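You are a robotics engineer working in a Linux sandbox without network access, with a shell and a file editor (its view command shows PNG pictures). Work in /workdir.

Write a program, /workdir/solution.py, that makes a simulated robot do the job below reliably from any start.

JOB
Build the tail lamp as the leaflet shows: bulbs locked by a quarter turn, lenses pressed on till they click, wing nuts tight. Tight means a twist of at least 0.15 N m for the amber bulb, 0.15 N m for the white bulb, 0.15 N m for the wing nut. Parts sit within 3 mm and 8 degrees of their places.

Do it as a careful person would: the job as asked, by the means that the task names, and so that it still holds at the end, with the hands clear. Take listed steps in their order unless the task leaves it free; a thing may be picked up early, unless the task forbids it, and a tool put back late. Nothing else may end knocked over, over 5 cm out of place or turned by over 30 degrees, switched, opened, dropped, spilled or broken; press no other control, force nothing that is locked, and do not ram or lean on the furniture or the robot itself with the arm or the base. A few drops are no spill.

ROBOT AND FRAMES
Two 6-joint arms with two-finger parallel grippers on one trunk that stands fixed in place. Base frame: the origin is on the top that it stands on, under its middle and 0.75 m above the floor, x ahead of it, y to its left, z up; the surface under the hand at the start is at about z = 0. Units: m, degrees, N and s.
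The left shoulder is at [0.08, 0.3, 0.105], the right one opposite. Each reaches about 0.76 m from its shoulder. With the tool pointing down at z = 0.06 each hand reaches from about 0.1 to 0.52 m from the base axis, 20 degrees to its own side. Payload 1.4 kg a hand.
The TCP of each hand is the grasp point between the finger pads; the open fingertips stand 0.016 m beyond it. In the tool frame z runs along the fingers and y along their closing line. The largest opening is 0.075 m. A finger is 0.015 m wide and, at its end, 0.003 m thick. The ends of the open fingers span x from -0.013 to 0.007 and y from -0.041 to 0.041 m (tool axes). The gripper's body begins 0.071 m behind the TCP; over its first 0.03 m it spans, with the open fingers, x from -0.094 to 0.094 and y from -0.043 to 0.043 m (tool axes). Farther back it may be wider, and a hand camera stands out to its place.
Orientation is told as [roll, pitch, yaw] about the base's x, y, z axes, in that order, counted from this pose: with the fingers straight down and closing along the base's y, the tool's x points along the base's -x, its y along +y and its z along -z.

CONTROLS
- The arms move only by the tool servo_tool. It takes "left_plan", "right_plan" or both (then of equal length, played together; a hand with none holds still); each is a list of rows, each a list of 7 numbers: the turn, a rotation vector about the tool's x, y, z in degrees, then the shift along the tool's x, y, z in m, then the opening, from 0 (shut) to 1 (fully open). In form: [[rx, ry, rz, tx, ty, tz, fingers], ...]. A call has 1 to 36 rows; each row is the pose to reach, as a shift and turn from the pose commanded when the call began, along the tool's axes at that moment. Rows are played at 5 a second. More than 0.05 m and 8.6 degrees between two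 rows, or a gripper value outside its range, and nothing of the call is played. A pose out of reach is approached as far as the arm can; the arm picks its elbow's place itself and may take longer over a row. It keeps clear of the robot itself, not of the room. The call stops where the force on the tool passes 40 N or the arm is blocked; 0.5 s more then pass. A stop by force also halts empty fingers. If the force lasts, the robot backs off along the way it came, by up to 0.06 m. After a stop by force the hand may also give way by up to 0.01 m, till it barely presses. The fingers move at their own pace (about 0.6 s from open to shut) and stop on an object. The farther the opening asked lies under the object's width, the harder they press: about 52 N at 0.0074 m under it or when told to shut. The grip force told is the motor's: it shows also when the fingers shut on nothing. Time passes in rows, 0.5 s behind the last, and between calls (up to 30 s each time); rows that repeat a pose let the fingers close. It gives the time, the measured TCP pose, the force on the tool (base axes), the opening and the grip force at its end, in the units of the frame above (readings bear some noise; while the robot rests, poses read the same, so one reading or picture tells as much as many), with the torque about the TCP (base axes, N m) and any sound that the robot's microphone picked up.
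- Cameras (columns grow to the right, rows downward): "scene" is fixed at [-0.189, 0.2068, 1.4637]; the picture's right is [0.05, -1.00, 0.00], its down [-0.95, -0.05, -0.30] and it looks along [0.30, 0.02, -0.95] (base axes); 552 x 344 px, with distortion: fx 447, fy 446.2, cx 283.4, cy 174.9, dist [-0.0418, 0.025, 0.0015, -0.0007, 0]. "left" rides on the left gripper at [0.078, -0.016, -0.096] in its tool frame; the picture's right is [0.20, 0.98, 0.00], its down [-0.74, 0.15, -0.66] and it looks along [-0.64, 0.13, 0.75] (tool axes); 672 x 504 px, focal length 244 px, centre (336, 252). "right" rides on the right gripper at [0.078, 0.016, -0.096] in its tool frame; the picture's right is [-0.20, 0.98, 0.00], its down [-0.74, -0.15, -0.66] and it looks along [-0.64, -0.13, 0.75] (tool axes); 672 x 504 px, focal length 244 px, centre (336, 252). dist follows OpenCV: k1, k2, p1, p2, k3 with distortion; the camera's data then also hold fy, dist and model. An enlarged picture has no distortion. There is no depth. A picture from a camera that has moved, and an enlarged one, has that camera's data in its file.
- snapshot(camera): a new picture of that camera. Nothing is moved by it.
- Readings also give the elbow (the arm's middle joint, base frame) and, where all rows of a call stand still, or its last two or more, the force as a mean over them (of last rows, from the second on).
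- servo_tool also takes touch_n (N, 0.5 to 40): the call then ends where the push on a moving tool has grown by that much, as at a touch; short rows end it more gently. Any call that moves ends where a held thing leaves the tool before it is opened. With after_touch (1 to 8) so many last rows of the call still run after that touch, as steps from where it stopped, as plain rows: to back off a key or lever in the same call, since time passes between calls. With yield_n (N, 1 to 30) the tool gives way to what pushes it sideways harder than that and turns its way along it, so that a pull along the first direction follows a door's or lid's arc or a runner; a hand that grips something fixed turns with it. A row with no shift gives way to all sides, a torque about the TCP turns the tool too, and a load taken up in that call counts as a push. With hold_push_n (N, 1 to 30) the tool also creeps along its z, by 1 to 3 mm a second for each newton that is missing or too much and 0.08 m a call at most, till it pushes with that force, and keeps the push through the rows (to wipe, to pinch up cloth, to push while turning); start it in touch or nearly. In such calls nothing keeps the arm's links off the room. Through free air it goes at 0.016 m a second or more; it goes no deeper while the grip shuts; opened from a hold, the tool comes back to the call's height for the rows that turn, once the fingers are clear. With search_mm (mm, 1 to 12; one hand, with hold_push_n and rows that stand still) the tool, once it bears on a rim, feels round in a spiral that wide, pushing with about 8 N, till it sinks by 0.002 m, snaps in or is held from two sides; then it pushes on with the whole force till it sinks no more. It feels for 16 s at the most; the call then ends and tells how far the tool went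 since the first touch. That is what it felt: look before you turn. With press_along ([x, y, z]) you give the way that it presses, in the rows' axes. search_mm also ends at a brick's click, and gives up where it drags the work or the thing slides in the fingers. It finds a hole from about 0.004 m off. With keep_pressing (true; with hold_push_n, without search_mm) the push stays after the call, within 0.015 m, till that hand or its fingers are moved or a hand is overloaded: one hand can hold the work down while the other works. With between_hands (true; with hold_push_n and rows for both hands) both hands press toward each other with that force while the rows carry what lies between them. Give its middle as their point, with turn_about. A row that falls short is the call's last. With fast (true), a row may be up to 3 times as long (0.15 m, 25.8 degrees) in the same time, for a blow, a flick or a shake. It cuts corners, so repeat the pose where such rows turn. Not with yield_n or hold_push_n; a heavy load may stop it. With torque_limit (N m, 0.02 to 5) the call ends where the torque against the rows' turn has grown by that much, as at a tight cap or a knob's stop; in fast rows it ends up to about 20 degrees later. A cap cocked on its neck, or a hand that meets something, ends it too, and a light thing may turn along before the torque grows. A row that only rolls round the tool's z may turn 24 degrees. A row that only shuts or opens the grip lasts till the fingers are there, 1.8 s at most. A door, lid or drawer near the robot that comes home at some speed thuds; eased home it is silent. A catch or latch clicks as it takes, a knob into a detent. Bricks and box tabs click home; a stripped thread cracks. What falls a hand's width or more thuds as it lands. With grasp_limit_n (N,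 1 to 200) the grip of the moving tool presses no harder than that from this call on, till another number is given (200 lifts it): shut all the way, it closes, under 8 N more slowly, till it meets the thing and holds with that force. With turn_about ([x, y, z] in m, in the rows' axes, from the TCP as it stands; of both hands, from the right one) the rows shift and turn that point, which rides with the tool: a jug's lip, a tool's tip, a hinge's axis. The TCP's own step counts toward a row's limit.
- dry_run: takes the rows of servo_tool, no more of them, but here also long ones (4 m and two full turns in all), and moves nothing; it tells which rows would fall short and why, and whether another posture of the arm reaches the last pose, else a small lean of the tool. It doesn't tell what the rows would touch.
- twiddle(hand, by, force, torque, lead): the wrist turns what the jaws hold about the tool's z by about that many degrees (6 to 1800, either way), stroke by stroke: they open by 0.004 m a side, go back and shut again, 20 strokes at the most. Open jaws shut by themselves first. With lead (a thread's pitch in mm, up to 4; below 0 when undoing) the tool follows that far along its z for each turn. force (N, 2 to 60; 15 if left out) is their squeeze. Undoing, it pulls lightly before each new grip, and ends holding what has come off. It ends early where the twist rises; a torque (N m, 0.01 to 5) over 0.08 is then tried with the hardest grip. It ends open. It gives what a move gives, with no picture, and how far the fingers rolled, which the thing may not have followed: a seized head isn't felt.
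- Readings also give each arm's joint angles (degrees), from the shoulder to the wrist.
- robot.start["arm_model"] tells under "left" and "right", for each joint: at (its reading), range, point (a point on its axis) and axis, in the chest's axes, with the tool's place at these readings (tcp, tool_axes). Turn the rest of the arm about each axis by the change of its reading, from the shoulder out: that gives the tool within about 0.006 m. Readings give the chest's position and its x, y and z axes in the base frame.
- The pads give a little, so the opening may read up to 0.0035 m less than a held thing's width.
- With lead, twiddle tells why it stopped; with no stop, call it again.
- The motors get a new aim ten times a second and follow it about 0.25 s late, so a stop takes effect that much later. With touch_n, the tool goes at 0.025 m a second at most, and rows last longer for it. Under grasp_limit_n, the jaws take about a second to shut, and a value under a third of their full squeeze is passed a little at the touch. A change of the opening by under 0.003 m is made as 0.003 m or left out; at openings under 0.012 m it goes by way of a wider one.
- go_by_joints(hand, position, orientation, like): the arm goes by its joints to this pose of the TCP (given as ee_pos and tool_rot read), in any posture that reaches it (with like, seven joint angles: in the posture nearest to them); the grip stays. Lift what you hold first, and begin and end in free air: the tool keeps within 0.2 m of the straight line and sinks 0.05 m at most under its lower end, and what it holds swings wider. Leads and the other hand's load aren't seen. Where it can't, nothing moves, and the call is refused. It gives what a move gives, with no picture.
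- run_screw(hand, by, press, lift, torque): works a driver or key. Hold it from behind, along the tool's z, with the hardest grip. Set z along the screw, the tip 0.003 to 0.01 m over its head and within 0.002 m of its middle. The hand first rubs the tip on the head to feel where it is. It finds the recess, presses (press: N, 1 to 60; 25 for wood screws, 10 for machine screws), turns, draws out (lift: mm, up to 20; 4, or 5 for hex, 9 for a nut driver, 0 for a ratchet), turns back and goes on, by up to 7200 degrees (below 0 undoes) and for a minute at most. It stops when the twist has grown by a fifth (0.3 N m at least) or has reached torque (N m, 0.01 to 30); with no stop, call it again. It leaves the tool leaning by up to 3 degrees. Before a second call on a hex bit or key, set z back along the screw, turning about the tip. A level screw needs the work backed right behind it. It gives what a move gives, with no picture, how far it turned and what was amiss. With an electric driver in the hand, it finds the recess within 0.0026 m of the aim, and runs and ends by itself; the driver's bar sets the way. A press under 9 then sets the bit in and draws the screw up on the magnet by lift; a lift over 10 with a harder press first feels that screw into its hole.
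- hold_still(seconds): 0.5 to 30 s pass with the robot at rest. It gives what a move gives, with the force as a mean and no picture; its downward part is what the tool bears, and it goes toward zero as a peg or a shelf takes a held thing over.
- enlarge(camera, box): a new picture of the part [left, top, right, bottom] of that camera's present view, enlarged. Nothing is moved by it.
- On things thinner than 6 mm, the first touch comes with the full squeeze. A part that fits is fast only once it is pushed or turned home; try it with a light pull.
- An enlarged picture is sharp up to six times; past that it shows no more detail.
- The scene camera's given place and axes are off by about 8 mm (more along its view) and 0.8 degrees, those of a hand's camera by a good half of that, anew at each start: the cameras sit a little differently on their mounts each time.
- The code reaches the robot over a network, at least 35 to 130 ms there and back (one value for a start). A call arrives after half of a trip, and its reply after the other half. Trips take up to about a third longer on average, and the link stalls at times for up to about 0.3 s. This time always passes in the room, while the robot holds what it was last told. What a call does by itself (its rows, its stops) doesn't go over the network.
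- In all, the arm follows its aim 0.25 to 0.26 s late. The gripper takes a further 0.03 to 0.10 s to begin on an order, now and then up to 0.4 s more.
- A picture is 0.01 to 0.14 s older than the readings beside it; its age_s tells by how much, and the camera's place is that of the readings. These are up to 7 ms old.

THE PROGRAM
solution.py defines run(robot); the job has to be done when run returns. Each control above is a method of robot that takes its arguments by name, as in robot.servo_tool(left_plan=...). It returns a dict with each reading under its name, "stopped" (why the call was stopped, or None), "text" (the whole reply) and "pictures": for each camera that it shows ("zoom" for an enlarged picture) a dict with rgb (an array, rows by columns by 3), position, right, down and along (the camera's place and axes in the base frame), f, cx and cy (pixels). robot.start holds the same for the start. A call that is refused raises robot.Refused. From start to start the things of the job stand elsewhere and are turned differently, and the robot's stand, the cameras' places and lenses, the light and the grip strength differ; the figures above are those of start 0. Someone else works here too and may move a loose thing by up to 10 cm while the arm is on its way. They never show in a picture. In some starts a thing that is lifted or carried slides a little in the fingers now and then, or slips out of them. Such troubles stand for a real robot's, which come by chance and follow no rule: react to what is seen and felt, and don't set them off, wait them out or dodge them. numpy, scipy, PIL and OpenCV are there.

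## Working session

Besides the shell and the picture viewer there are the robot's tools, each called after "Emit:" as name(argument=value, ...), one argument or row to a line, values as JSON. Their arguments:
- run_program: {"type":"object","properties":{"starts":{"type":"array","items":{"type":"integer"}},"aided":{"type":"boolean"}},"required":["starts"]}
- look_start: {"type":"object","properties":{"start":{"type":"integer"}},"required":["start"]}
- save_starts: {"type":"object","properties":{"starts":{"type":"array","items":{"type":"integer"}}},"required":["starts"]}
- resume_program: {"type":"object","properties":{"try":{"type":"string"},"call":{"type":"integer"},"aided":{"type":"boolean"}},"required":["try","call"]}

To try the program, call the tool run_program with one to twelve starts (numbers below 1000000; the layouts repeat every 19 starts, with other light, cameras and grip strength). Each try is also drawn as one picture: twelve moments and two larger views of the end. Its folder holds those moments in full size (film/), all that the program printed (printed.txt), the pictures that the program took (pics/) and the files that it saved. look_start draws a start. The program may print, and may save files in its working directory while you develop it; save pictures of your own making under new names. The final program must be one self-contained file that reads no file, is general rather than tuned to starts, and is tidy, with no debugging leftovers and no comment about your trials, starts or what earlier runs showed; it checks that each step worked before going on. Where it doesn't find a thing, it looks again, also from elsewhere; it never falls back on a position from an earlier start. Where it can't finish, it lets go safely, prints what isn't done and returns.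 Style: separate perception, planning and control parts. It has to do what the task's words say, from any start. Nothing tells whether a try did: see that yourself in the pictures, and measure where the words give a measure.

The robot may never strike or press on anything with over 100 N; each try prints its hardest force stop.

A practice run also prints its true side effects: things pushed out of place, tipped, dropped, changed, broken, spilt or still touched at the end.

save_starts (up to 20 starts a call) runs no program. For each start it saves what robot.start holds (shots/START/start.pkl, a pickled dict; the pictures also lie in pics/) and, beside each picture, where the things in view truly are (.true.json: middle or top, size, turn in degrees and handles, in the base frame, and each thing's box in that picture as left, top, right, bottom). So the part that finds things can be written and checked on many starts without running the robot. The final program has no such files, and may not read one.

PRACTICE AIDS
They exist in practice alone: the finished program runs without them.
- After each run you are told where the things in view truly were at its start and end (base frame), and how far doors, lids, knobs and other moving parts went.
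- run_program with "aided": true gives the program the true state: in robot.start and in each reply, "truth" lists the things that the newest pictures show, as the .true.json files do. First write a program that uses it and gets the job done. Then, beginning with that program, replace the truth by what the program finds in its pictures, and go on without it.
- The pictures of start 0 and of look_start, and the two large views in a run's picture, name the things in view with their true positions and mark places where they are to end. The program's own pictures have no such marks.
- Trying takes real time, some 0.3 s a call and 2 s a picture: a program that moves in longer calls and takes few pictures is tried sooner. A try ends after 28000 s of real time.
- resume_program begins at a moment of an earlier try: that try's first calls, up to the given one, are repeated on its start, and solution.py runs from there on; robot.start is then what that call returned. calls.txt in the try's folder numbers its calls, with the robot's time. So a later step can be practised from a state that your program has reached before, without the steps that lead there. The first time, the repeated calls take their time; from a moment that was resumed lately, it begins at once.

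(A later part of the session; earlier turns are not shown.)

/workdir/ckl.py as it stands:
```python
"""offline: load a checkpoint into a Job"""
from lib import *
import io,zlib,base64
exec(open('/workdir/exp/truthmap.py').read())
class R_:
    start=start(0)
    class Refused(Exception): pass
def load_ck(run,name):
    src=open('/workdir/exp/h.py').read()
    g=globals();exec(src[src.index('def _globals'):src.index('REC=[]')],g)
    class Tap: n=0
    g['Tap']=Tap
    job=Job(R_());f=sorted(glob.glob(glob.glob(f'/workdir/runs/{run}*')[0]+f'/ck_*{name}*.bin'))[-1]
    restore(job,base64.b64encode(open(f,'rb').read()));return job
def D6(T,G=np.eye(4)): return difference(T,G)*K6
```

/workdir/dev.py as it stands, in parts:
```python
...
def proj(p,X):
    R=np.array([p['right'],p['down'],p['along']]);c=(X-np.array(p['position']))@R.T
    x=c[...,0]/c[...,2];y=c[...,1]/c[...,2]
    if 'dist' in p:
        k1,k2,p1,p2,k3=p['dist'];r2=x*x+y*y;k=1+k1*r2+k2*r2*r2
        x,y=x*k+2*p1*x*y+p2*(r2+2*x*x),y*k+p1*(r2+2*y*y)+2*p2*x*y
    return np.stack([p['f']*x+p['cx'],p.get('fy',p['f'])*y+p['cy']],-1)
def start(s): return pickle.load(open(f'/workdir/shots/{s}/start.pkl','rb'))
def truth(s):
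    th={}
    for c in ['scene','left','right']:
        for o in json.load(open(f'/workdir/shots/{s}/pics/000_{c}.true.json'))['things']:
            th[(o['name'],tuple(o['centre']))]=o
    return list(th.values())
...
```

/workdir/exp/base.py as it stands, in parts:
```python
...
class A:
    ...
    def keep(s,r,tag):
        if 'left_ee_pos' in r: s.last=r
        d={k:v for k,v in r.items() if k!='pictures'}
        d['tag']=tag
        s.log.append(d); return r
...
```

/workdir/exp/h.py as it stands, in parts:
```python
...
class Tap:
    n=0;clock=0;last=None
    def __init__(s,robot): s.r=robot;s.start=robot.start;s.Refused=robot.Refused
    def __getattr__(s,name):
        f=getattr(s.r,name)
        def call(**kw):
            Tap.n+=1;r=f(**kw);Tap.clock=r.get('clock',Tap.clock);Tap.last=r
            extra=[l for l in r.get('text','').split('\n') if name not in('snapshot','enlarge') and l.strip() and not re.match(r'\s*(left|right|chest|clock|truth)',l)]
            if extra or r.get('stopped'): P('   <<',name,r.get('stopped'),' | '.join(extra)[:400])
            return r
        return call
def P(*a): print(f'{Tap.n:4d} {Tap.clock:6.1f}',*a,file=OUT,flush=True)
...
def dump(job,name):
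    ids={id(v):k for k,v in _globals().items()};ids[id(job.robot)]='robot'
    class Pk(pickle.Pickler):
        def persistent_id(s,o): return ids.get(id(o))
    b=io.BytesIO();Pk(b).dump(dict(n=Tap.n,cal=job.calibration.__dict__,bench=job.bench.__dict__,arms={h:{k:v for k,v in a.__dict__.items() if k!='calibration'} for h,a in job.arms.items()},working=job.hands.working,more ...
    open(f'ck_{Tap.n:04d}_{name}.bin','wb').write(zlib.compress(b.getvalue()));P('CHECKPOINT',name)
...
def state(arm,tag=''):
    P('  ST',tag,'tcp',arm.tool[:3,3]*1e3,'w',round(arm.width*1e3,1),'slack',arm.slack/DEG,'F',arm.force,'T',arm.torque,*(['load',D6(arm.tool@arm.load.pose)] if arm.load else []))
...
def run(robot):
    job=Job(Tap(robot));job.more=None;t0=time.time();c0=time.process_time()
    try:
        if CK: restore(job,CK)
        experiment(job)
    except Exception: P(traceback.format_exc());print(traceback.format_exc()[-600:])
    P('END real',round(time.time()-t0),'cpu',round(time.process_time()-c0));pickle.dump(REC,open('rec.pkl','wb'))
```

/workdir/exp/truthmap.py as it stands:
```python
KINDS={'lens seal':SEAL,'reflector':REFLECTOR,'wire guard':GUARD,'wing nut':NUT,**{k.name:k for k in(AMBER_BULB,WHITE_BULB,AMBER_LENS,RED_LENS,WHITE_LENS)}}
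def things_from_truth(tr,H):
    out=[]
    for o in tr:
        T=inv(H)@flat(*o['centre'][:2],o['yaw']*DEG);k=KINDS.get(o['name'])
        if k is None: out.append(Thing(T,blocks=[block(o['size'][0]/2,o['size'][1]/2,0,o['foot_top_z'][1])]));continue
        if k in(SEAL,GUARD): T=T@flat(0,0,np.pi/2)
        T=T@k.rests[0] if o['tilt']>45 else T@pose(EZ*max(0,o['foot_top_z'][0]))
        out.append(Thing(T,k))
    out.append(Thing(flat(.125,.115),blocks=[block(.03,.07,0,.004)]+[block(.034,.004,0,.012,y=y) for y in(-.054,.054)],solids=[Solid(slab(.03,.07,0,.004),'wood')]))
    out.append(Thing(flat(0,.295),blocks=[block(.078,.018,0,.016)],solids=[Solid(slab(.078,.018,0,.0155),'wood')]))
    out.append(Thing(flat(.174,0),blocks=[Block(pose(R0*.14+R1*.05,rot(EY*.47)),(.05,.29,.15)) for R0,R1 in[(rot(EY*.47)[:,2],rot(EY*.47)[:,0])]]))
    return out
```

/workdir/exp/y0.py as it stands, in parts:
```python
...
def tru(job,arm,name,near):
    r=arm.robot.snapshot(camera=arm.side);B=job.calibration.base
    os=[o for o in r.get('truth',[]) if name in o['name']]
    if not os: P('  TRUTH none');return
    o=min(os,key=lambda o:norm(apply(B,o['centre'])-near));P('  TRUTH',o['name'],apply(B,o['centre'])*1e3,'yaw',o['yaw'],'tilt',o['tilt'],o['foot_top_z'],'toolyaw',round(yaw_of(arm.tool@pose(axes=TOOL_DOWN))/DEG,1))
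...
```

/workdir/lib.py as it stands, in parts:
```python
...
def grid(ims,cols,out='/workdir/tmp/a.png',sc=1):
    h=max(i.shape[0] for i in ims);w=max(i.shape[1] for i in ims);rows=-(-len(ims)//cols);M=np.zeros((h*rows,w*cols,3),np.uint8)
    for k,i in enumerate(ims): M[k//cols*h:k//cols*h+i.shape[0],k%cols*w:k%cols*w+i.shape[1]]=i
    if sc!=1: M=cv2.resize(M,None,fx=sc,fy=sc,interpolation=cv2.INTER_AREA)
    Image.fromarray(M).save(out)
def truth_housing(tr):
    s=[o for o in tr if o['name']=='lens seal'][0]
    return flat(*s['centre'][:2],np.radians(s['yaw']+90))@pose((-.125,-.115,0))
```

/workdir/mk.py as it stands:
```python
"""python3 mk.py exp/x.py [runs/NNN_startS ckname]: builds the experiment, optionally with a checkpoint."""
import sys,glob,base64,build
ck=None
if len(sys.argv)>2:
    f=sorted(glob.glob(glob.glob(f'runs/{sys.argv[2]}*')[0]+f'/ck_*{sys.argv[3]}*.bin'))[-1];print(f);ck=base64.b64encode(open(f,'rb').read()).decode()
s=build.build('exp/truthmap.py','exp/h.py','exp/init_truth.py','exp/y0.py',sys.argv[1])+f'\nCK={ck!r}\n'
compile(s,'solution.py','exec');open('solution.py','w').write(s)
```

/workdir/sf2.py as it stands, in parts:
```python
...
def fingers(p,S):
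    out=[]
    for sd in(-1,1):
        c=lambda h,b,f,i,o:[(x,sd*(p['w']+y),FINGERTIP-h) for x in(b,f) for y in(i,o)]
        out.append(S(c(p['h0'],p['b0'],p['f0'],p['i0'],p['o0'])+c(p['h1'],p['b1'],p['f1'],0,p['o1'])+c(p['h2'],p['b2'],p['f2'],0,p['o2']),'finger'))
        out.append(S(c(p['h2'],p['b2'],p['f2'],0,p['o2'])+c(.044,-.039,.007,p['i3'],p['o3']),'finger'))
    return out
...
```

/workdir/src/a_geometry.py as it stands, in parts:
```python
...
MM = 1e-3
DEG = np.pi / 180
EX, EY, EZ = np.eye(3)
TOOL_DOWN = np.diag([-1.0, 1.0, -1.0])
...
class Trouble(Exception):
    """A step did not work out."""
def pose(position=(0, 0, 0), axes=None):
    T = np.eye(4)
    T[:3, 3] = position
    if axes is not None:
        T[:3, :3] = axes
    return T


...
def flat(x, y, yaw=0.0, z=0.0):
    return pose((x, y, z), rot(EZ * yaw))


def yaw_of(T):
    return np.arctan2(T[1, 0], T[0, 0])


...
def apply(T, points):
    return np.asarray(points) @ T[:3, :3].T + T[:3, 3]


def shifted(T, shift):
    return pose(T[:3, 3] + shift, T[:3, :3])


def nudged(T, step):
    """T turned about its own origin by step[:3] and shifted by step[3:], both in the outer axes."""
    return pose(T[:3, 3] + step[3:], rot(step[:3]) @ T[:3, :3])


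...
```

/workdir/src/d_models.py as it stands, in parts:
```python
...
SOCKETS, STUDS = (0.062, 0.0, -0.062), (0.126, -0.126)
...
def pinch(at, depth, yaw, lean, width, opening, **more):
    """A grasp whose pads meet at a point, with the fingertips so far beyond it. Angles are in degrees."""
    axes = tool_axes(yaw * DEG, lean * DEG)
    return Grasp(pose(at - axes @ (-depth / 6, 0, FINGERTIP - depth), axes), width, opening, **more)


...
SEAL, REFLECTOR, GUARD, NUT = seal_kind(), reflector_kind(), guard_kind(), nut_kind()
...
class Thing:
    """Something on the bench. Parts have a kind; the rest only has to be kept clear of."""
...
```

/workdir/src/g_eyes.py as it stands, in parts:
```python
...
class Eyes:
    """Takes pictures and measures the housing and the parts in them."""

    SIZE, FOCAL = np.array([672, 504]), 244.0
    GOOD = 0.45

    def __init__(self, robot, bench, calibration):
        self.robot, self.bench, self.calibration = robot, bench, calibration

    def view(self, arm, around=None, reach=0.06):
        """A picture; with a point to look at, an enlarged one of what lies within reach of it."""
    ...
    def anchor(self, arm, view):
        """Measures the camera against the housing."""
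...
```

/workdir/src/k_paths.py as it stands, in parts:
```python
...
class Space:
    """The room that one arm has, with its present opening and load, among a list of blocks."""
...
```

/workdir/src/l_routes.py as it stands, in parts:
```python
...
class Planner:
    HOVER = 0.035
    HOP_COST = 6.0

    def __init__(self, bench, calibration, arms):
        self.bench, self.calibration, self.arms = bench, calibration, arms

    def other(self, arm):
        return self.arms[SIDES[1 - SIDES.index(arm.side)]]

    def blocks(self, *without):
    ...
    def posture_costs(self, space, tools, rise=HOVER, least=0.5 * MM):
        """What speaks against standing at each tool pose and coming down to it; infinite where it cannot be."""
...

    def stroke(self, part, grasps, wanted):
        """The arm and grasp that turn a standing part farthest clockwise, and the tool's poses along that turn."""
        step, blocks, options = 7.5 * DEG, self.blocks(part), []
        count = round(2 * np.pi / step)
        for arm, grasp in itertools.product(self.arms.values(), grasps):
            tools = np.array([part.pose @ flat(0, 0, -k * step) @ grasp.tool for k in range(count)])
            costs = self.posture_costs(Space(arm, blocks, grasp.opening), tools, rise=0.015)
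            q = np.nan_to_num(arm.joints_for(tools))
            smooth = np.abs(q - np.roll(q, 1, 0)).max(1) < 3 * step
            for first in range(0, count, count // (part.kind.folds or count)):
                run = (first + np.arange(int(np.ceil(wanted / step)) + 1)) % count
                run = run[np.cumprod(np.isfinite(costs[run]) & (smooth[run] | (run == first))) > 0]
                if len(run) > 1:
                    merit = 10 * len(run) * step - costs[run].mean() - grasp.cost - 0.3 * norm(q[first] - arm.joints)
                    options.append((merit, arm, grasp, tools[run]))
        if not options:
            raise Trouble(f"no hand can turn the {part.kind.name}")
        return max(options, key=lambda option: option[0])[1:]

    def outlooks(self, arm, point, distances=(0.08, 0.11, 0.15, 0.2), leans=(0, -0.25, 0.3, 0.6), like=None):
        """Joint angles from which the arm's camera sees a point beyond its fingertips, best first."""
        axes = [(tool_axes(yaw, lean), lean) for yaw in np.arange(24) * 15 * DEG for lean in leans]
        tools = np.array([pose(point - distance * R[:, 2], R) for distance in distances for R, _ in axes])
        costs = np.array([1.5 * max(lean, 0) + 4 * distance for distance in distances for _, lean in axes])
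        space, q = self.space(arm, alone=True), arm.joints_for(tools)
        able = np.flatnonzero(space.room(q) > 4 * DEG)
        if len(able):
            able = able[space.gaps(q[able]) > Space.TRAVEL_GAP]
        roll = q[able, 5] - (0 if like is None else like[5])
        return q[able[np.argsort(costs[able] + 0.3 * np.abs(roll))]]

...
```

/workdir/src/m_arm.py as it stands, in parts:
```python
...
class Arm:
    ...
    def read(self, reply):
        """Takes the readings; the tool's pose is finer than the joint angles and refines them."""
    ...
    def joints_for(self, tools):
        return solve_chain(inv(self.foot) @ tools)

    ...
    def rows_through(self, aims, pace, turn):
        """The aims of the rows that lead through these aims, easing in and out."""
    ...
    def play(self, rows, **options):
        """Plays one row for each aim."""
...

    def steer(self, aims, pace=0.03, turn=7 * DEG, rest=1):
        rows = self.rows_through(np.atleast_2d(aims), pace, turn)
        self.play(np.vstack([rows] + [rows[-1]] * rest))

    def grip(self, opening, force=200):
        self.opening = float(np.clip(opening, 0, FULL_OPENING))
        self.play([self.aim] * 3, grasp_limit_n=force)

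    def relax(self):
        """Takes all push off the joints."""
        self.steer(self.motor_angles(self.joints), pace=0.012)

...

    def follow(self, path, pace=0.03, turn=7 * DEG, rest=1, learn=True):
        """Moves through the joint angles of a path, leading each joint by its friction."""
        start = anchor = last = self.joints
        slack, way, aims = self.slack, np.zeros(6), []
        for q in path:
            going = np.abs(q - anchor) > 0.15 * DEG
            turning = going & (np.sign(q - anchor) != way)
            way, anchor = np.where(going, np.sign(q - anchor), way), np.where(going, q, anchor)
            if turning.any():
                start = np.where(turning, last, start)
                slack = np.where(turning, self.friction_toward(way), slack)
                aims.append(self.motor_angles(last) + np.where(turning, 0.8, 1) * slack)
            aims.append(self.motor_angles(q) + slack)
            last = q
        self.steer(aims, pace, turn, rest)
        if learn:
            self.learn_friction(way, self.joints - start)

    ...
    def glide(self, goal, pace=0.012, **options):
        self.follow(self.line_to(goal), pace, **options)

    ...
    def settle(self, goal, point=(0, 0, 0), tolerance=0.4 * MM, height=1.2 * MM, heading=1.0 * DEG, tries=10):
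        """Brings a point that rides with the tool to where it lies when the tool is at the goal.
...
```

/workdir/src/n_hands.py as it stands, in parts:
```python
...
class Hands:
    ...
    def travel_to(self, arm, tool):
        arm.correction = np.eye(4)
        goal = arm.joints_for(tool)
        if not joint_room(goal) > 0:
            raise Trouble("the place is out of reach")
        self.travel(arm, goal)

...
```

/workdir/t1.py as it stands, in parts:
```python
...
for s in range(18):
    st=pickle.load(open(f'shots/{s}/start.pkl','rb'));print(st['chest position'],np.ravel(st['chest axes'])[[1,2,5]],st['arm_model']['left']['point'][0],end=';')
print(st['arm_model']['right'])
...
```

```bash
cd /workdir
python3 - <<'E'
p='/workdir/src/l_routes.py';s=open(p).read()
old=s[s.index('    def stroke('):s.index('    def outlooks(')]
new='''    def stroke(self, part, grasps, wanted):
        """The arm that turns a standing part farthest clockwise, and the tool's poses along that turn.

        On the way the tool may lean over from one of the grasps to the next in their list.
        """
        blocks, count, options = self.blocks(part), round(2 * np.pi / self.STEP), []
        tools = np.array([[part.pose @ flat(0, 0, -k * self.STEP) @ grasp.tool for k in range(count)] for grasp in grasps])
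        leaning = np.abs(np.arange(len(grasps))[:, None] - np.arange(len(grasps)))
        leaning = np.where(leaning > 1, np.inf, leaning)
        for arm in self.arms.values():
            shut, opened = (np.array([self.posture_costs(Space(arm, blocks, width), row, rise, -MM) for row in tools])
                            for width, rise in ((grasps[0].width, 0.0), (grasps[0].opening, self.LIFT)))
            for first in range(0, count, count // (part.kind.folds or count)):
                spent, ways = opened[:, first], [[tool] for tool in tools[:, first]]
                for steps in range(1, round(wanted / self.STEP) + 1):
                    at, before = (first + steps) % count, (spent + leaning).argmin(1)
                    spent = (spent + leaning).min(1) + shut[:, at] / 4
                    if not np.isfinite(spent).any():
                        break
                    ways = [ways[index] + [tool] for index, tool in zip(before, tools[:, at])]
                    total = spent + opened[:, at]
                    options.append((total.min() - 3 * steps, arm, ways[total.argmin()]))
        cost, arm, way = min(options, key=lambda option: option[0], default=(np.inf, None, None))
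        if not np.isfinite(cost):
            raise Trouble(f"no hand can turn the {part.kind.name}")
        return arm, np.array(way)

'''
s=s.replace(old,new).replace("    HOVER = 0.035\n","    HOVER, LIFT = 0.035, 0.017\n    STEP = 7.5 * DEG\n")
open(p,'w').write(s)
p='/workdir/exp/h.py';s=open(p).read()
s=s.replace("Tap.n+=1;r=f(**kw);Tap.clock=r.get('clock',Tap.clock);Tap.last=r","Tap.n+=1;t=time.time();r=f(**kw);u=Tap.use.setdefault(name,[0,0,0]);u[0]+=1;u[1]+=time.time()-t;u[2]+=min(30,r.get('clock',Tap.clock)-Tap.clock);Tap.clock=r.get('clock',Tap.clock);Tap.last=r").replace("n=0;clock=0;last=None","n=0;clock=0;last=None;use={}").replace("'cpu',round(time.process_time()-c0));","'cpu',round(time.process_time()-c0),{k:np.round(v).tolist() for k,v in Tap.use.items()});")
open(p,'w').write(s)
E
cat > t18.py <<'E'
from ckl import *
job=load_ck('023','guard');pl=job.planner
HUB=[pinch((0,0,.008),.003-abs(l)*2e-5,0,l,.013,.020) for l in range(-8,37,4)]
for y in STUDS:
  for z in(.041,.035):
    for yaw in range(0,180,30):
        n=Thing(flat(0,y,yaw*DEG,z),NUT);t=time.time()
        try: a,tools=pl.stroke(n,HUB,180*DEG);print(y,z,yaw,a.side,len(tools)*7.5-7.5,round(yaw_of(tools[0]@pose(axes=TOOL_DOWN))/DEG),np.round(np.arcsin(-tools[:,2,0])/DEG).astype(int),round(time.time()-t,2))
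        except Trouble as e: print(y,z,yaw,e)
E
python3 t18.py
```

```text
0.126 0.041 0 left 150.0 0 [16 16 16 16 16 16 16 16 16 16 16 16 16 16 16 16 16 16 16 16 16] 0.25
0.126 0.041 30 left 180.0 30 [16 16 16 16 16 16 16 16 16 16 16 16 16 16 16 16 16 16 16 16 16 16 16 16 16] 0.26
0.126 0.041 60 left 180.0 60 [16 16 16 16 16 16 16 16 16 16 16 16 16 16 16 16 16 16 16 16 16 16 16 16 16] 0.25
0.126 0.041 90 right 105.0 90 [16 16 16 16 16 16 16 16 16 16 16 16 16 20 20] 0.25
0.126 0.041 120 right 135.0 120 [16 16 16 16 16 16 16 16 16 16 16 16 16 16 16 16 16 20 20] 0.25
0.126 0.041 150 left 120.0 -30 [16 16 16 16 16 16 16 16 16 16 16 16 16 16 16 16 16] 0.25
0.126 0.035 0 left 142.5 0 [ 8 12 16 20 24 24 24 24 24 24 24 24 24 24 24 24 24 24 24 24] 0.27
0.126 0.035 30 left 172.5 30 [16 16 16 16 16 20 24 24 24 24 24 24 24 24 24 24 24 24 24 24 24 24 24 24] 0.27
0.126 0.035 60 left 180.0 60 [ 8  8  8  8  8  8  8  8 12 16 20 24 24 24 24 24 24 24 24 24 24 24 24 24 24] 0.27
0.126 0.035 90 right 112.5 90 [12 12 12 12 12 12 12 12 12 12 12 12 16 20 24 28] 0.27
0.126 0.035 120 left 82.5 -60 [24 24 24 24 24 24 24 24 24 24 24 24] 0.27
0.126 0.035 150 left 112.5 -30 [24 24 24 24 24 24 24 24 24 24 24 24 24 24 24 24] 0.27
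-0.126 0.041 0 right 97.5 0 [-8 -8 -8 -8 -8 -8 -8 -8 -8 -8 -8 -8 -8 -8] 0.22
-0.126 0.041 30 right 120.0 30 [16 16 16 12  8  4  4  4  4  4  4  4  4  4  4  4  4] 0.21
-0.126 0.041 60 right 150.0 60 [16 16 16 16 16 16 16 12  8  4  4  4  4  4  4  4  4  4  4  4  4] 0.21
-0.126 0.041 90 right 180.0 90 [16 16 16 16 16 16 16 16 16 16 16 12  8  4  4  4  4  4  4  4  4  4  4  4  4] 0.21
-0.126 0.041 120 right 180.0 120 [16 16 16 16 16 16 16 16 16 16 16 16 16 16 16 12 12 12 12 12 12 12 12 12 12] 0.21
-0.126 0.041 150 right 67.5 -30 [-8 -8 -8 -8 -8 -8 -8 -8 -8 -8] 0.21
-0.126 0.035 0 right 90.0 0 [8 8 4 4 4 4 4 4 4 4 4 4 4] 0.23
-0.126 0.035 30 right 120.0 30 [20 20 16 12  8  8  4  4  4  4  4  4  4  4  4  4  4] 0.23
-0.126 0.035 60 right 150.0 60 [20 20 20 20 20 20 16 12  8  8  4  4  4  4  4  4  4  4  4  4  4] 0.23
-0.126 0.035 90 right 180.0 90 [20 20 20 20 20 20 20 20 20 20 16 12  8  8  4  4  4  4  4  4  4  4  4  4  4] 0.23
-0.126 0.035 120 right 180.0 120 [24 24 24 24 24 24 24 24 24 24 24 24 24 24 20 16 12  8  8  8  8  8  8  8  8] 0.23
-0.126 0.035 150 right 67.5 -30 [-8 -8 -8 -8 -8 -8 -8 -8 -8 -8] 0.23
```

```bash
cd /workdir && cat > exp/y11.py <<'E'
HUB=[pinch((0,0,.008),.003-abs(l)*2e-5,0,l,.013,.020) for l in range(-8,37,4)]
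def stroke(job,part,grips,wanted,squeeze,pitch):
    H=job.hands;arm,tools=job.planner.stroke(part,grips,wanted);P('STROKE',arm.side,len(tools)*7.5-7.5,round(yaw_of(tools[0]@pose(axes=TOOL_DOWN))/DEG),'z',round(part.pose[2,3]*1e3,2))
    arm.opening=grips[0].opening;H.travel_to(arm,shifted(tools[0],EZ*.017));v=job.eyes.view(arm,part.middle,.07);job.eyes.anchor(arm,v)
    arm.glide(tools[0],.008);arm.settle(tools[0],tolerance=1.5*MM,heading=3*DEG,tries=2);arm.grip(0,squeeze);state(arm,'gripped')
    off=np.r_[0,0,0,(arm.tool-tools[0])[:3,3]];T0=arm.tool
    path=np.array([nudged(T,off-np.r_[0,0,0,0,0,pitch*k*7.5/360+.0005]) for k,T in enumerate(tools)][1:])
    try: arm.follow(arm.joints_for(path),learn=False,torque_limit=.25);stop=False
    except Interrupted as e: stop=True
    state(arm,'turned');tru(job,arm,'nut',part.middle)
    done=-((yaw_of(T0)-yaw_of(arm.tool)+.5)%(2*np.pi)-.5);part.pose=part.pose@flat(0,0,done,done/2/np.pi*pitch);P('DONE',done/DEG)
    if stop:
        dump(job,'stop');T0=arm.tool;ax=part.pose[:3,3]
        for k in range(1,13):
            if k==7: arm.grip(0,200)
            arm.glide(nudged(pose(ax),np.r_[0,0,-k*3*DEG,0,0,0])@pose(-ax)@T0,learn=False,rest=2);state(arm,'more');tru(job,arm,'nut',ax)
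            if arm.torque[2]>2.5: break
    arm.relax();arm.grip(grips[0].opening);H.rise(arm,.017);tru(job,arm,'nut',part.middle);return stop
def experiment(job):
    part=[t for t in job.bench.things if t.kind is NUT and t.fitted][0]
    for k in range(4):
        if stroke(job,part,HUB,180*DEG,30,.001): break
    dump(job,'tight')
E
python3 - <<'E'
p='/workdir/src/m_arm.py';s=open(p).read()
s=s.replace('''    def steer(self, aims, pace=0.03, turn=7 * DEG, rest=1):
        rows = self.rows_through(np.atleast_2d(aims), pace, turn)
        self.play(np.vstack([rows] + [rows[-1]] * rest))''','''    def steer(self, aims, pace=0.03, turn=7 * DEG, rest=1, **options):
        rows = self.rows_through(np.atleast_2d(aims), pace, turn)
        self.play(np.vstack([rows] + [rows[-1]] * rest), **options)''').replace("rest=1, learn=True):","rest=1, learn=True, **options):").replace("self.steer(aims, pace, turn, rest)","self.steer(aims, pace, turn, rest, **options)")
open(p,'w').write(s)
E
python3 mk.py exp/y11.py 027 near
```

```text
runs/027_start17/ck_0975_near.bin
```

Emit:
resume_program(
  try="027_start17",
  call=975,
  aided=true,
)

```text
start 17: the program ran to its end; ended at 1513 s after 51 calls; force stops 0; side effects: none; picture: runs/028_start17/film.png
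truly, at the start (base frame, m): lens seal middle [0.455, 0.095, 0.014], turned -90.0 degrees; reflector middle [0.127, -0.094, 0.007], turned -162.0 degrees; reflector middle [0.479, 0.256, 0.007], turned -113.0 degrees; reflector middle [0.141, -0.012, 0.007], turned 15.0 degrees; wire guard middle [0.435, -0.196, 0.032], turned -86.0 degrees; amber bulb middle [0.243, 0.372, 0.011], turned 152.0 degrees; white bulb middle [0.322, 0.373, 0.011], turned 46.0 degrees; white bulb middle [0.398, 0.233, 0.011], turned -179.0 degrees; amber lens middle [0.305, -0.319, 0.026], turned -134.0 degrees; red lens middle [0.317, -0.466, 0.026], turned -62.0 degrees; white lens middle [0.194, -0.177, 0.026], turned -82.0 degrees; wing nut middle [0.254, -0.049, 0.009], turned -77.0 degrees; wing nut middle [0.209, -0.054, 0.007], turned 27.0 degrees; slider block middle [0.42, -0.545, 0.009], turned -90.0 degrees; slider block middle [0.36, -0.545, 0.009], turned -90.0 degrees; cross pin middle [0.281, -0.545, 0.015], turned -90.0 degrees
truly, at the end (base frame, m): lens seal middle [0.329, -0.019, 0.034], turned -90.0 degrees; wire guard middle [0.33, -0.019, 0.064], turned -90.0 degrees; amber lens middle [0.33, 0.042, 0.061], turned 0.0 degrees; red lens middle [0.33, -0.02, 0.061], turned 90.0 degrees; white lens middle [0.33, -0.082, 0.061], turned 0.0 degrees; wing nut middle [0.254, -0.049, 0.009], turned -77.0 degrees; wing nut middle [0.33, -0.146, 0.044], turned -60.0 degrees; tail lamp leaflet middle [0.605, -0.008, 0.133], turned -88.0 degrees; slider block middle [0.36, -0.545, 0.009], turned -90.0 degrees; cross pin middle [0.281, -0.545, 0.015], turned -90.0 degrees; slider block middle [0.42, -0.545, 0.009], turned -90.0 degrees
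```

```bash
cd /workdir; cut -c1-210 runs/028*/out.txt
```

```text
 975    0.0 STROKE right 180.0 88 z 35.7
 978 1445.7      fit housing 345 0.9 [ 0.11  0.1   0.1   0.26  0.03 -0.13]
 980 1448.5    settle True
 981 1450.1   ST gripped tcp [  -0.49 -130.59   57.38] w 12.1 slack [ 0.24  0.38  0.24 -0.46  0.18 -0.33] F [ 1.3 -1.7  1.5] T [0.07 0.12 0.03]
 983 1457.7   ST turned tcp [   0.38 -126.14   57.7 ] w 11.7 slack [ 0.59 -1.18  1.11 -1.    0.98  1.19] F [ 5.6 -0.6  1.4] T [-0.02 -0.13  0.08]
 984 1457.7   TRUTH wing nut [   1.31 -126.47   44.  ] yaw 99.0 tilt 0 [0.035, 0.053] toolyaw -91.7
 984 1457.7 DONE -179.85914136263327
 988 1461.8   TRUTH wing nut [   1.31 -126.47   44.  ] yaw 99.0 tilt 0 [0.035, 0.053] toolyaw -91.8
 988 1461.8 STROKE right 180.0 88 z 35.2
 991 1469.8      fit housing 345 0.91 [ 0.09  0.01  0.11  0.38  0.18 -0.05]
 993 1472.7    settle True
 994 1474.3   ST gripped tcp [  -0.48 -131.24   56.75] w 12.1 slack [ 0.24  0.27  0.29 -0.37  0.24 -0.33] F [ 1.2 -1.6  0.8] T [ 0.08  0.09 -0.04]
 996 1482.2    << servo_tool stopped in row 6 (right hand): the torque grew by the amount asked; the commanded pose is now the measured one stopped in row 6 (right hand): the torque grew by the amount asked; th
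 996 1482.2   ST turned tcp [  -0.45 -125.07   57.07] w 12.9 slack [ 0.  0. -0. -0. -0. -0.] F [0.1 0.2 0.6] T [-0.27  0.03  0.35]
 997 1482.2   TRUTH wing nut [   1.3  -126.47   44.  ] yaw -34.0 tilt 0 [0.035, 0.053] toolyaw -62.0
 997 1482.2 DONE -150.20785573290274
 997 1482.2 CHECKPOINT stop
 998 1483.7   ST more tcp [  -0.84 -125.09   57.3 ] w 12.5 slack [ 0.01 -1.59  1.32  0.62 -0.1   3.64] F [5.9 2.4 0.5] T [-0.08  0.02  0.51]
 999 1483.7   TRUTH wing nut [   1.3  -126.47   44.  ] yaw -34.0 tilt 0 [0.035, 0.053] toolyaw -61.9
1000 1485.6   ST more tcp [  -0.97 -124.7    57.5 ] w 12.5 slack [-0.   -1.75  1.54  0.56 -0.24  4.68] F [6.8 2.3 1.8] T [-0.08 -0.06  0.71]
1001 1485.6   TRUTH wing nut [   1.3  -126.47   44.  ] yaw -35.0 tilt 0 [0.035, 0.053] toolyaw -63.8
1002 1487.7   ST more tcp [  -1.06 -124.47   57.71] w 12.9 slack [-0.18 -1.36  1.17  1.07 -0.9   5.23] F [6.  2.8 0.3] T [-0.05 -0.04  0.82]
1003 1487.7   TRUTH wing nut [   1.3  -126.47   44.  ] yaw -36.0 tilt 0 [0.035, 0.053] toolyaw -66.2
1004 1489.8   ST more tcp [  -1.19 -124.26   57.79] w 12.9 slack [-0.44 -1.34  1.17  1.09 -0.64  5.46] F [6.1 2.8 1.3] T [-0.15 -0.12  0.82]
1005 1489.8   TRUTH wing nut [   1.3  -126.47   44.  ] yaw -39.0 tilt 0 [0.035, 0.053] toolyaw -68.9
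1006 1492.1   ST more tcp [  -1.69 -123.68   57.91] w 12.9 slack [-0.86 -1.25  1.08  1.12  1.05  5.44] F [6.1 4.  0.5] T [-0.19 -0.1   0.89]
1007 1492.1   TRUTH wing nut [   1.3  -126.47   44.  ] yaw -42.0 tilt 0 [0.035, 0.053] toolyaw -71.9
1008 1494.4   ST more tcp [  -1.61 -123.81   58.03] w 12.9 slack [-0.74 -1.28  1.28  0.97  1.09  6.02] F [5.8 2.3 1.6] T [-0.23 -0.25  0.93]
1009 1494.4   TRUTH wing nut [   1.3  -126.47   44.  ] yaw -44.0 tilt 0 [0.035, 0.053] toolyaw -74.4
1011 1497.7   ST more tcp [  -1.38 -123.76   58.25] w 11.7 slack [-0.73 -1.5   1.41  0.91  0.88  6.46] F [6.3 3.6 0.4] T [-0.17 -0.23  1.  ]
1012 1497.7   TRUTH wing nut [   1.3  -126.47   44.  ] yaw -48.0 tilt 0 [0.035, 0.053] toolyaw -77.1
1013 1500.0   ST more tcp [  -1.38 -123.79   58.34] w 12.1 slack [-0.73 -1.43  1.35  0.91  0.81  6.32] F [5.1 1.3 0.6] T [-0.24 -0.23  1.  ]
1014 1500.0   TRUTH wing nut [   1.3  -126.47   44.  ] yaw -51.0 tilt 0 [0.035, 0.053] toolyaw -80.2
1015 1502.2   ST more tcp [  -1.16 -123.8    58.46] w 12.1 slack [-0.7  -1.37  1.31  0.99  0.8   6.46] F [5.1 2.2 1.6] T [-0.2  -0.2   1.08]
1016 1502.2   TRUTH wing nut [   1.3  -126.47   44.  ] yaw -54.0 tilt 0 [0.035, 0.053] toolyaw -83.1
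1017 1504.5   ST more tcp [  -0.69 -123.65   58.67] w 12.1 slack [ 0.12 -1.26  1.29  1.1   1.39  6.4 ] F [7.4 2.  2.8] T [-0.17 -0.04  1.02]
1018 1504.5   TRUTH wing nut [   1.3  -126.47   44.  ] yaw -56.0 tilt 0 [0.035, 0.053] toolyaw -86.0
1019 1506.6   ST more tcp [  -0.53 -124.35   58.83] w 12.1 slack [ 0.06 -1.07  1.25  1.32  1.65  6.01] F [7.2 1.8 1.1] T [-0.27 -0.07  0.96]
1020 1506.6   TRUTH wing nut [   1.3  -126.47   44.  ] yaw -58.0 tilt 0 [0.035, 0.053] toolyaw -87.5
1021 1508.9   ST more tcp [  -1.12 -124.1    58.74] w 11.7 slack [ 0.01 -1.    1.39  1.36  1.79  4.92] F [4.2 1.4 1.3] T [-0.22 -0.18  0.78]
1022 1508.9   TRUTH wing nut [   1.3  -126.47   44.  ] yaw -59.0 tilt 0 [0.035, 0.053] toolyaw -88.4
1026 1513.2   TRUTH wing nut [   1.3  -126.47   44.  ] yaw -60.0 tilt 0 [0.035, 0.053] toolyaw -88.0
1026 1513.2 CHECKPOINT tight
1026 1513.2 END real 86 cpu 1 {'servo_tool': [33.0, 72.0, 100.0], 'enlarge': [2.0, 1.0, 0.0], 'snapshot': [16.0, 12.0, 0.0]}
```

```bash
cd /workdir
cat dev.py; ls shots/0 shots/0/pics; python3 - <<'E'
from lib import *
ims=[]
for s in range(18):
    st=start(s);p=st['pictures']['scene'];im=np.array(p['rgb']).copy();cv2.putText(im,str(s),(5,25),0,.9,(255,0,255),2);ims.append(im)
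    print(s,im.shape,np.array(p['position']),np.array(p['along']),round(p['f']),[k for k in p if k not in('rgb','position','right','down','along','f','cx','cy')])
grid(ims,4,sc=.85)
E
```

```text
import json,pickle,numpy as np,cv2,glob,os
from scipy.spatial.transform import Rotation as Rot
from scipy.optimize import least_squares
from PIL import Image
def proj(p,X):
    R=np.array([p['right'],p['down'],p['along']]);c=(X-np.array(p['position']))@R.T
    x=c[...,0]/c[...,2];y=c[...,1]/c[...,2]
    if 'dist' in p:
        k1,k2,p1,p2,k3=p['dist'];r2=x*x+y*y;k=1+k1*r2+k2*r2*r2
        x,y=x*k+2*p1*x*y+p2*(r2+2*x*x),y*k+p1*(r2+2*y*y)+2*p2*x*y
    return np.stack([p['f']*x+p['cx'],p.get('fy',p['f'])*y+p['cy']],-1)
def start(s): return pickle.load(open(f'/workdir/shots/{s}/start.pkl','rb'))
def truth(s):
    th={}
    for c in ['scene','left','right']:
        for o in json.load(open(f'/workdir/shots/{s}/pics/000_{c}.true.json'))['things']:
            th[(o['name'],tuple(o['centre']))]=o
    return list(th.values())
def loadpic(f):
    p=json.load(open(f.replace('.png','.json')));p['rgb']=np.array(Image.open(f).convert('RGB'));return p
shots/0:
pics
start.pkl

shots/0/pics:
000_left.json
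000_left.png
000_left.true.json
000_right.json
000_right.png
000_right.true.json
000_scene.json
000_scene.png
000_scene.true.json
0 (344, 552, 3) [-0.19  0.21  1.46] [ 0.3   0.02 -0.95] 447 ['fy', 'dist', 'model', 'age_s']
1 (344, 552, 3) [-0.5   0.7   1.54] [ 0.45 -0.43 -0.78] 447 ['fy', 'dist', 'model', 'age_s']
2 (344, 552, 3) [ 0.09 -0.51  0.85] [ 0.21  0.55 -0.81] 350 ['fy', 'dist', 'model', 'age_s']
3 (344, 552, 3) [-0.04 -0.5   0.91] [ 0.3   0.49 -0.82] 367 ['fy', 'dist', 'model', 'age_s']
4 (344, 552, 3) [-0.24 -0.56  1.19] [ 0.38  0.46 -0.8 ] 447 ['fy', 'dist', 'model', 'age_s']
5 (344, 552, 3) [-0.17 -0.72  1.18] [ 0.35  0.52 -0.78] 447 ['fy', 'dist', 'model', 'age_s']
6 (344, 552, 3) [-0.41  0.04  0.73] [ 0.75 -0.05 -0.66] 447 ['fy', 'dist', 'model', 'age_s']
7 (344, 552, 3) [-0.02 -0.81  1.  ] [ 0.19  0.69 -0.7 ] 447 ['fy', 'dist', 'model', 'age_s']
8 (344, 552, 3) [-0.55 -1.06  1.29] [ 0.45  0.58 -0.68] 447 ['fy', 'dist', 'model', 'age_s']
9 (344, 552, 3) [-0.32 -0.33  0.81] [ 0.54  0.55 -0.64] 447 ['fy', 'dist', 'model', 'age_s']
10 (344, 552, 3) [-0.29 -0.65  0.67] [ 0.6   0.51 -0.62] 407 ['fy', 'dist', 'model', 'age_s']
11 (344, 552, 3) [-0.09 -0.83  1.03] [ 0.31  0.64 -0.7 ] 447 ['fy', 'dist', 'model', 'age_s']
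12 (344, 552, 3) [-0.18 -0.3   0.92] [ 0.41  0.37 -0.84] 378 ['fy', 'dist', 'model', 'age_s']
13 (344, 552, 3) [-0.29  0.54  0.65] [ 0.61 -0.59 -0.53] 447 ['fy', 'dist', 'model', 'age_s']
14 (344, 552, 3) [-0.75 -1.01  1.1 ] [ 0.61  0.56 -0.56] 447 ['fy', 'dist', 'model', 'age_s']
15 (344, 552, 3) [-0.37 -1.04  1.2 ] [ 0.38  0.65 -0.65] 447 ['fy', 'dist', 'model', 'age_s']
16 (344, 552, 3) [-0.4  -0.83  1.55] [ 0.39  0.43 -0.81] 447 ['fy', 'dist', 'model', 'age_s']
17 (344, 552, 3) [-0.04 -0.2   1.08] [ 0.27  0.14 -0.95] 374 ['fy', 'dist', 'model', 'age_s']
```

View /workdir/tmp/a.png

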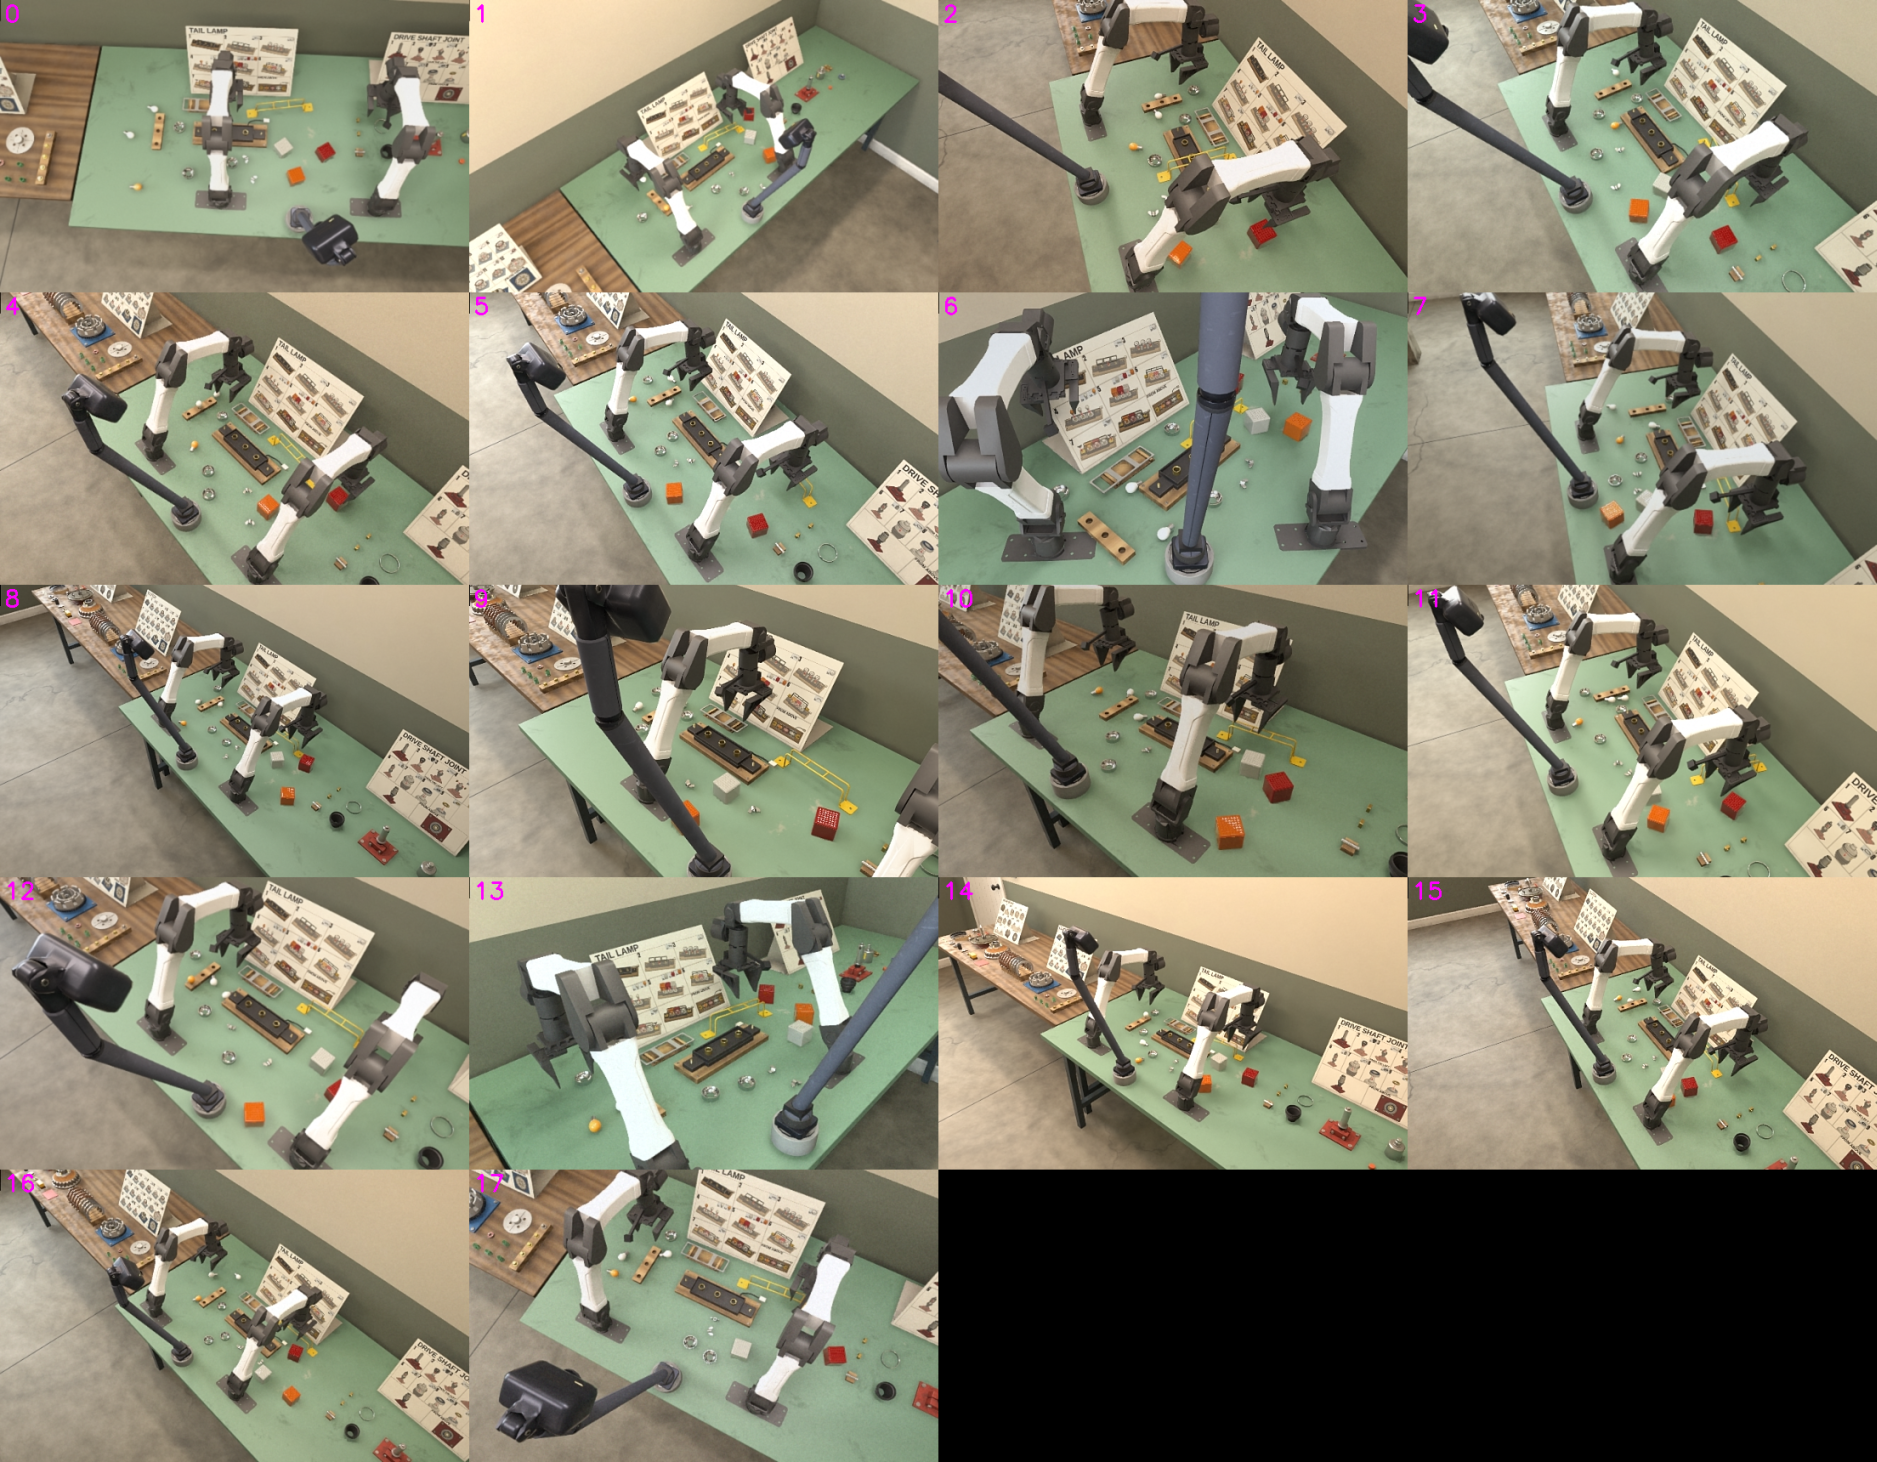

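```bash
cd /workdir && cat > t19.py <<'E'
from lib import *
ims=[];S=420
col={'reflector':(120,120,255),'wing nut':(0,0,0),'amber bulb':(255,140,0),'white bulb':(150,150,150),'amber lens':(255,140,0),'red lens':(220,0,0),'white lens':(170,170,170),'wire guard':(210,190,0),'lens seal':(0,160,160)}
def px(p): p=np.atleast_2d(p);return np.c_[(.85-p[:,1])*S*.66,(.8-p[:,0])*S*.66].astype(np.int32)
allp=[]
for s in range(18):
    im=np.full((270,470,3),255,np.uint8);tr=truth(s)
    for y in(.3,-.3):
        for r in(.05,.3,.5): cv2.circle(im,tuple(px((.06,y))[0]),int(r*S*.66),(200,230,200),1)
    cv2.circle(im,tuple(px((0,0))[0]),int(.048*S*.66),(0,0,0),1)
    H=truth_housing(tr);cv2.polylines(im,[px(apply(H,[(a*.048,b*.15,0) for a,b in((1,1),(1,-1),(-1,-1),(-1,1))]))],True,(140,80,20),1)
    cv2.polylines(im,[px(apply(H,[(a*.078,.295+b*.018,0) for a,b in((1,1),(1,-1),(-1,-1),(-1,1))]))],True,(140,80,20),1)
    n={}
    for o in tr:
        T=flat(*o['centre'][:2],o['yaw']*DEG);cv2.polylines(im,[px(apply(T,[(a*o['size'][0]/2,b*o['size'][1]/2,0) for a,b in((1,1),(1,-1),(-1,-1),(-1,1))]))],True,col.get(o['name'],(255,0,255)),1)
        if o['name'] in col: allp.append(o['centre']);n[o['name']]=n.get(o['name'],0)+1
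    cv2.putText(im,f'{s} n={sum(n.values())}',(5,20),0,.6,(0,0,0),1);cv2.rectangle(im,(0,0),(469,269),(0,0,0));ims.append(im)
    st=start(s);print(s,st['left_ee_pos'],st['right_ee_pos'],st['chest position'])
grid(ims,4);allp=np.array(allp);print(allp.min(0),allp.max(0))
E
python3 t19.py
```

```text
0 [0.3967, 0.2932, 0.1126] [0.3989, -0.2936, 0.1211] [-0.0002, -0.0002, 0.105]
1 [0.3989, 0.2934, 0.1131] [0.398, -0.2941, 0.1213] [-0.0001, 0.0002, 0.105]
2 [0.3985, 0.2931, 0.1135] [0.3985, -0.2932, 0.1217] [0.0, -0.0001, 0.1049]
3 [0.3976, 0.2942, 0.1127] [0.3994, -0.2937, 0.121] [0.0001, 0.0, 0.105]
4 [0.3976, 0.293, 0.113] [0.398, -0.293, 0.121] [0.0, 0.0002, 0.1051]
5 [0.398, 0.2927, 0.1141] [0.3987, -0.2932, 0.1224] [0.0001, -0.0, 0.1048]
6 [0.3096, 0.2932, 0.1813] [0.3987, -0.2939, 0.1348] [-0.0, -0.0, 0.105]
7 [0.3979, 0.2932, 0.1124] [0.3982, -0.294, 0.1212] [-0.0, -0.0001, 0.1051]
8 [0.3973, 0.2939, 0.1118] [0.3975, -0.2937, 0.121] [-0.0001, 0.0001, 0.1051]
9 [0.398, 0.2931, 0.1204] [0.3979, -0.2943, 0.1129] [-0.0001, 0.0001, 0.1049]
10 [0.3977, 0.2939, 0.1126] [0.3988, -0.2933, 0.1216] [-0.0, 0.0001, 0.1051]
11 [0.3986, 0.2931, 0.1134] [0.3993, -0.2947, 0.1214] [-0.0001, 0.0002, 0.1052]
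12 [0.3978, 0.2931, 0.1077] [0.399, -0.2937, 0.1205] [-0.0, 0.0001, 0.105]
13 [0.3985, 0.2931, 0.1163] [0.3984, -0.293, 0.1212] [-0.0001, 0.0001, 0.1048]
14 [0.398, 0.2933, 0.1127] [0.3989, -0.2931, 0.1216] [-0.0001, -0.0, 0.1049]
15 [0.3981, 0.2923, 0.121] [0.3986, -0.2946, 0.1211] [-0.0, 0.0, 0.105]
16 [0.3971, 0.2929, 0.1121] [0.3985, -0.2938, 0.121] [-0.0, -0.0, 0.105]
17 [0.3978, 0.2929, 0.1127] [0.3978, -0.2933, 0.1213] [-0.0, -0.0002, 0.1049]
[ 0.06 -0.48  0.01] [0.65 0.69 0.03]
```

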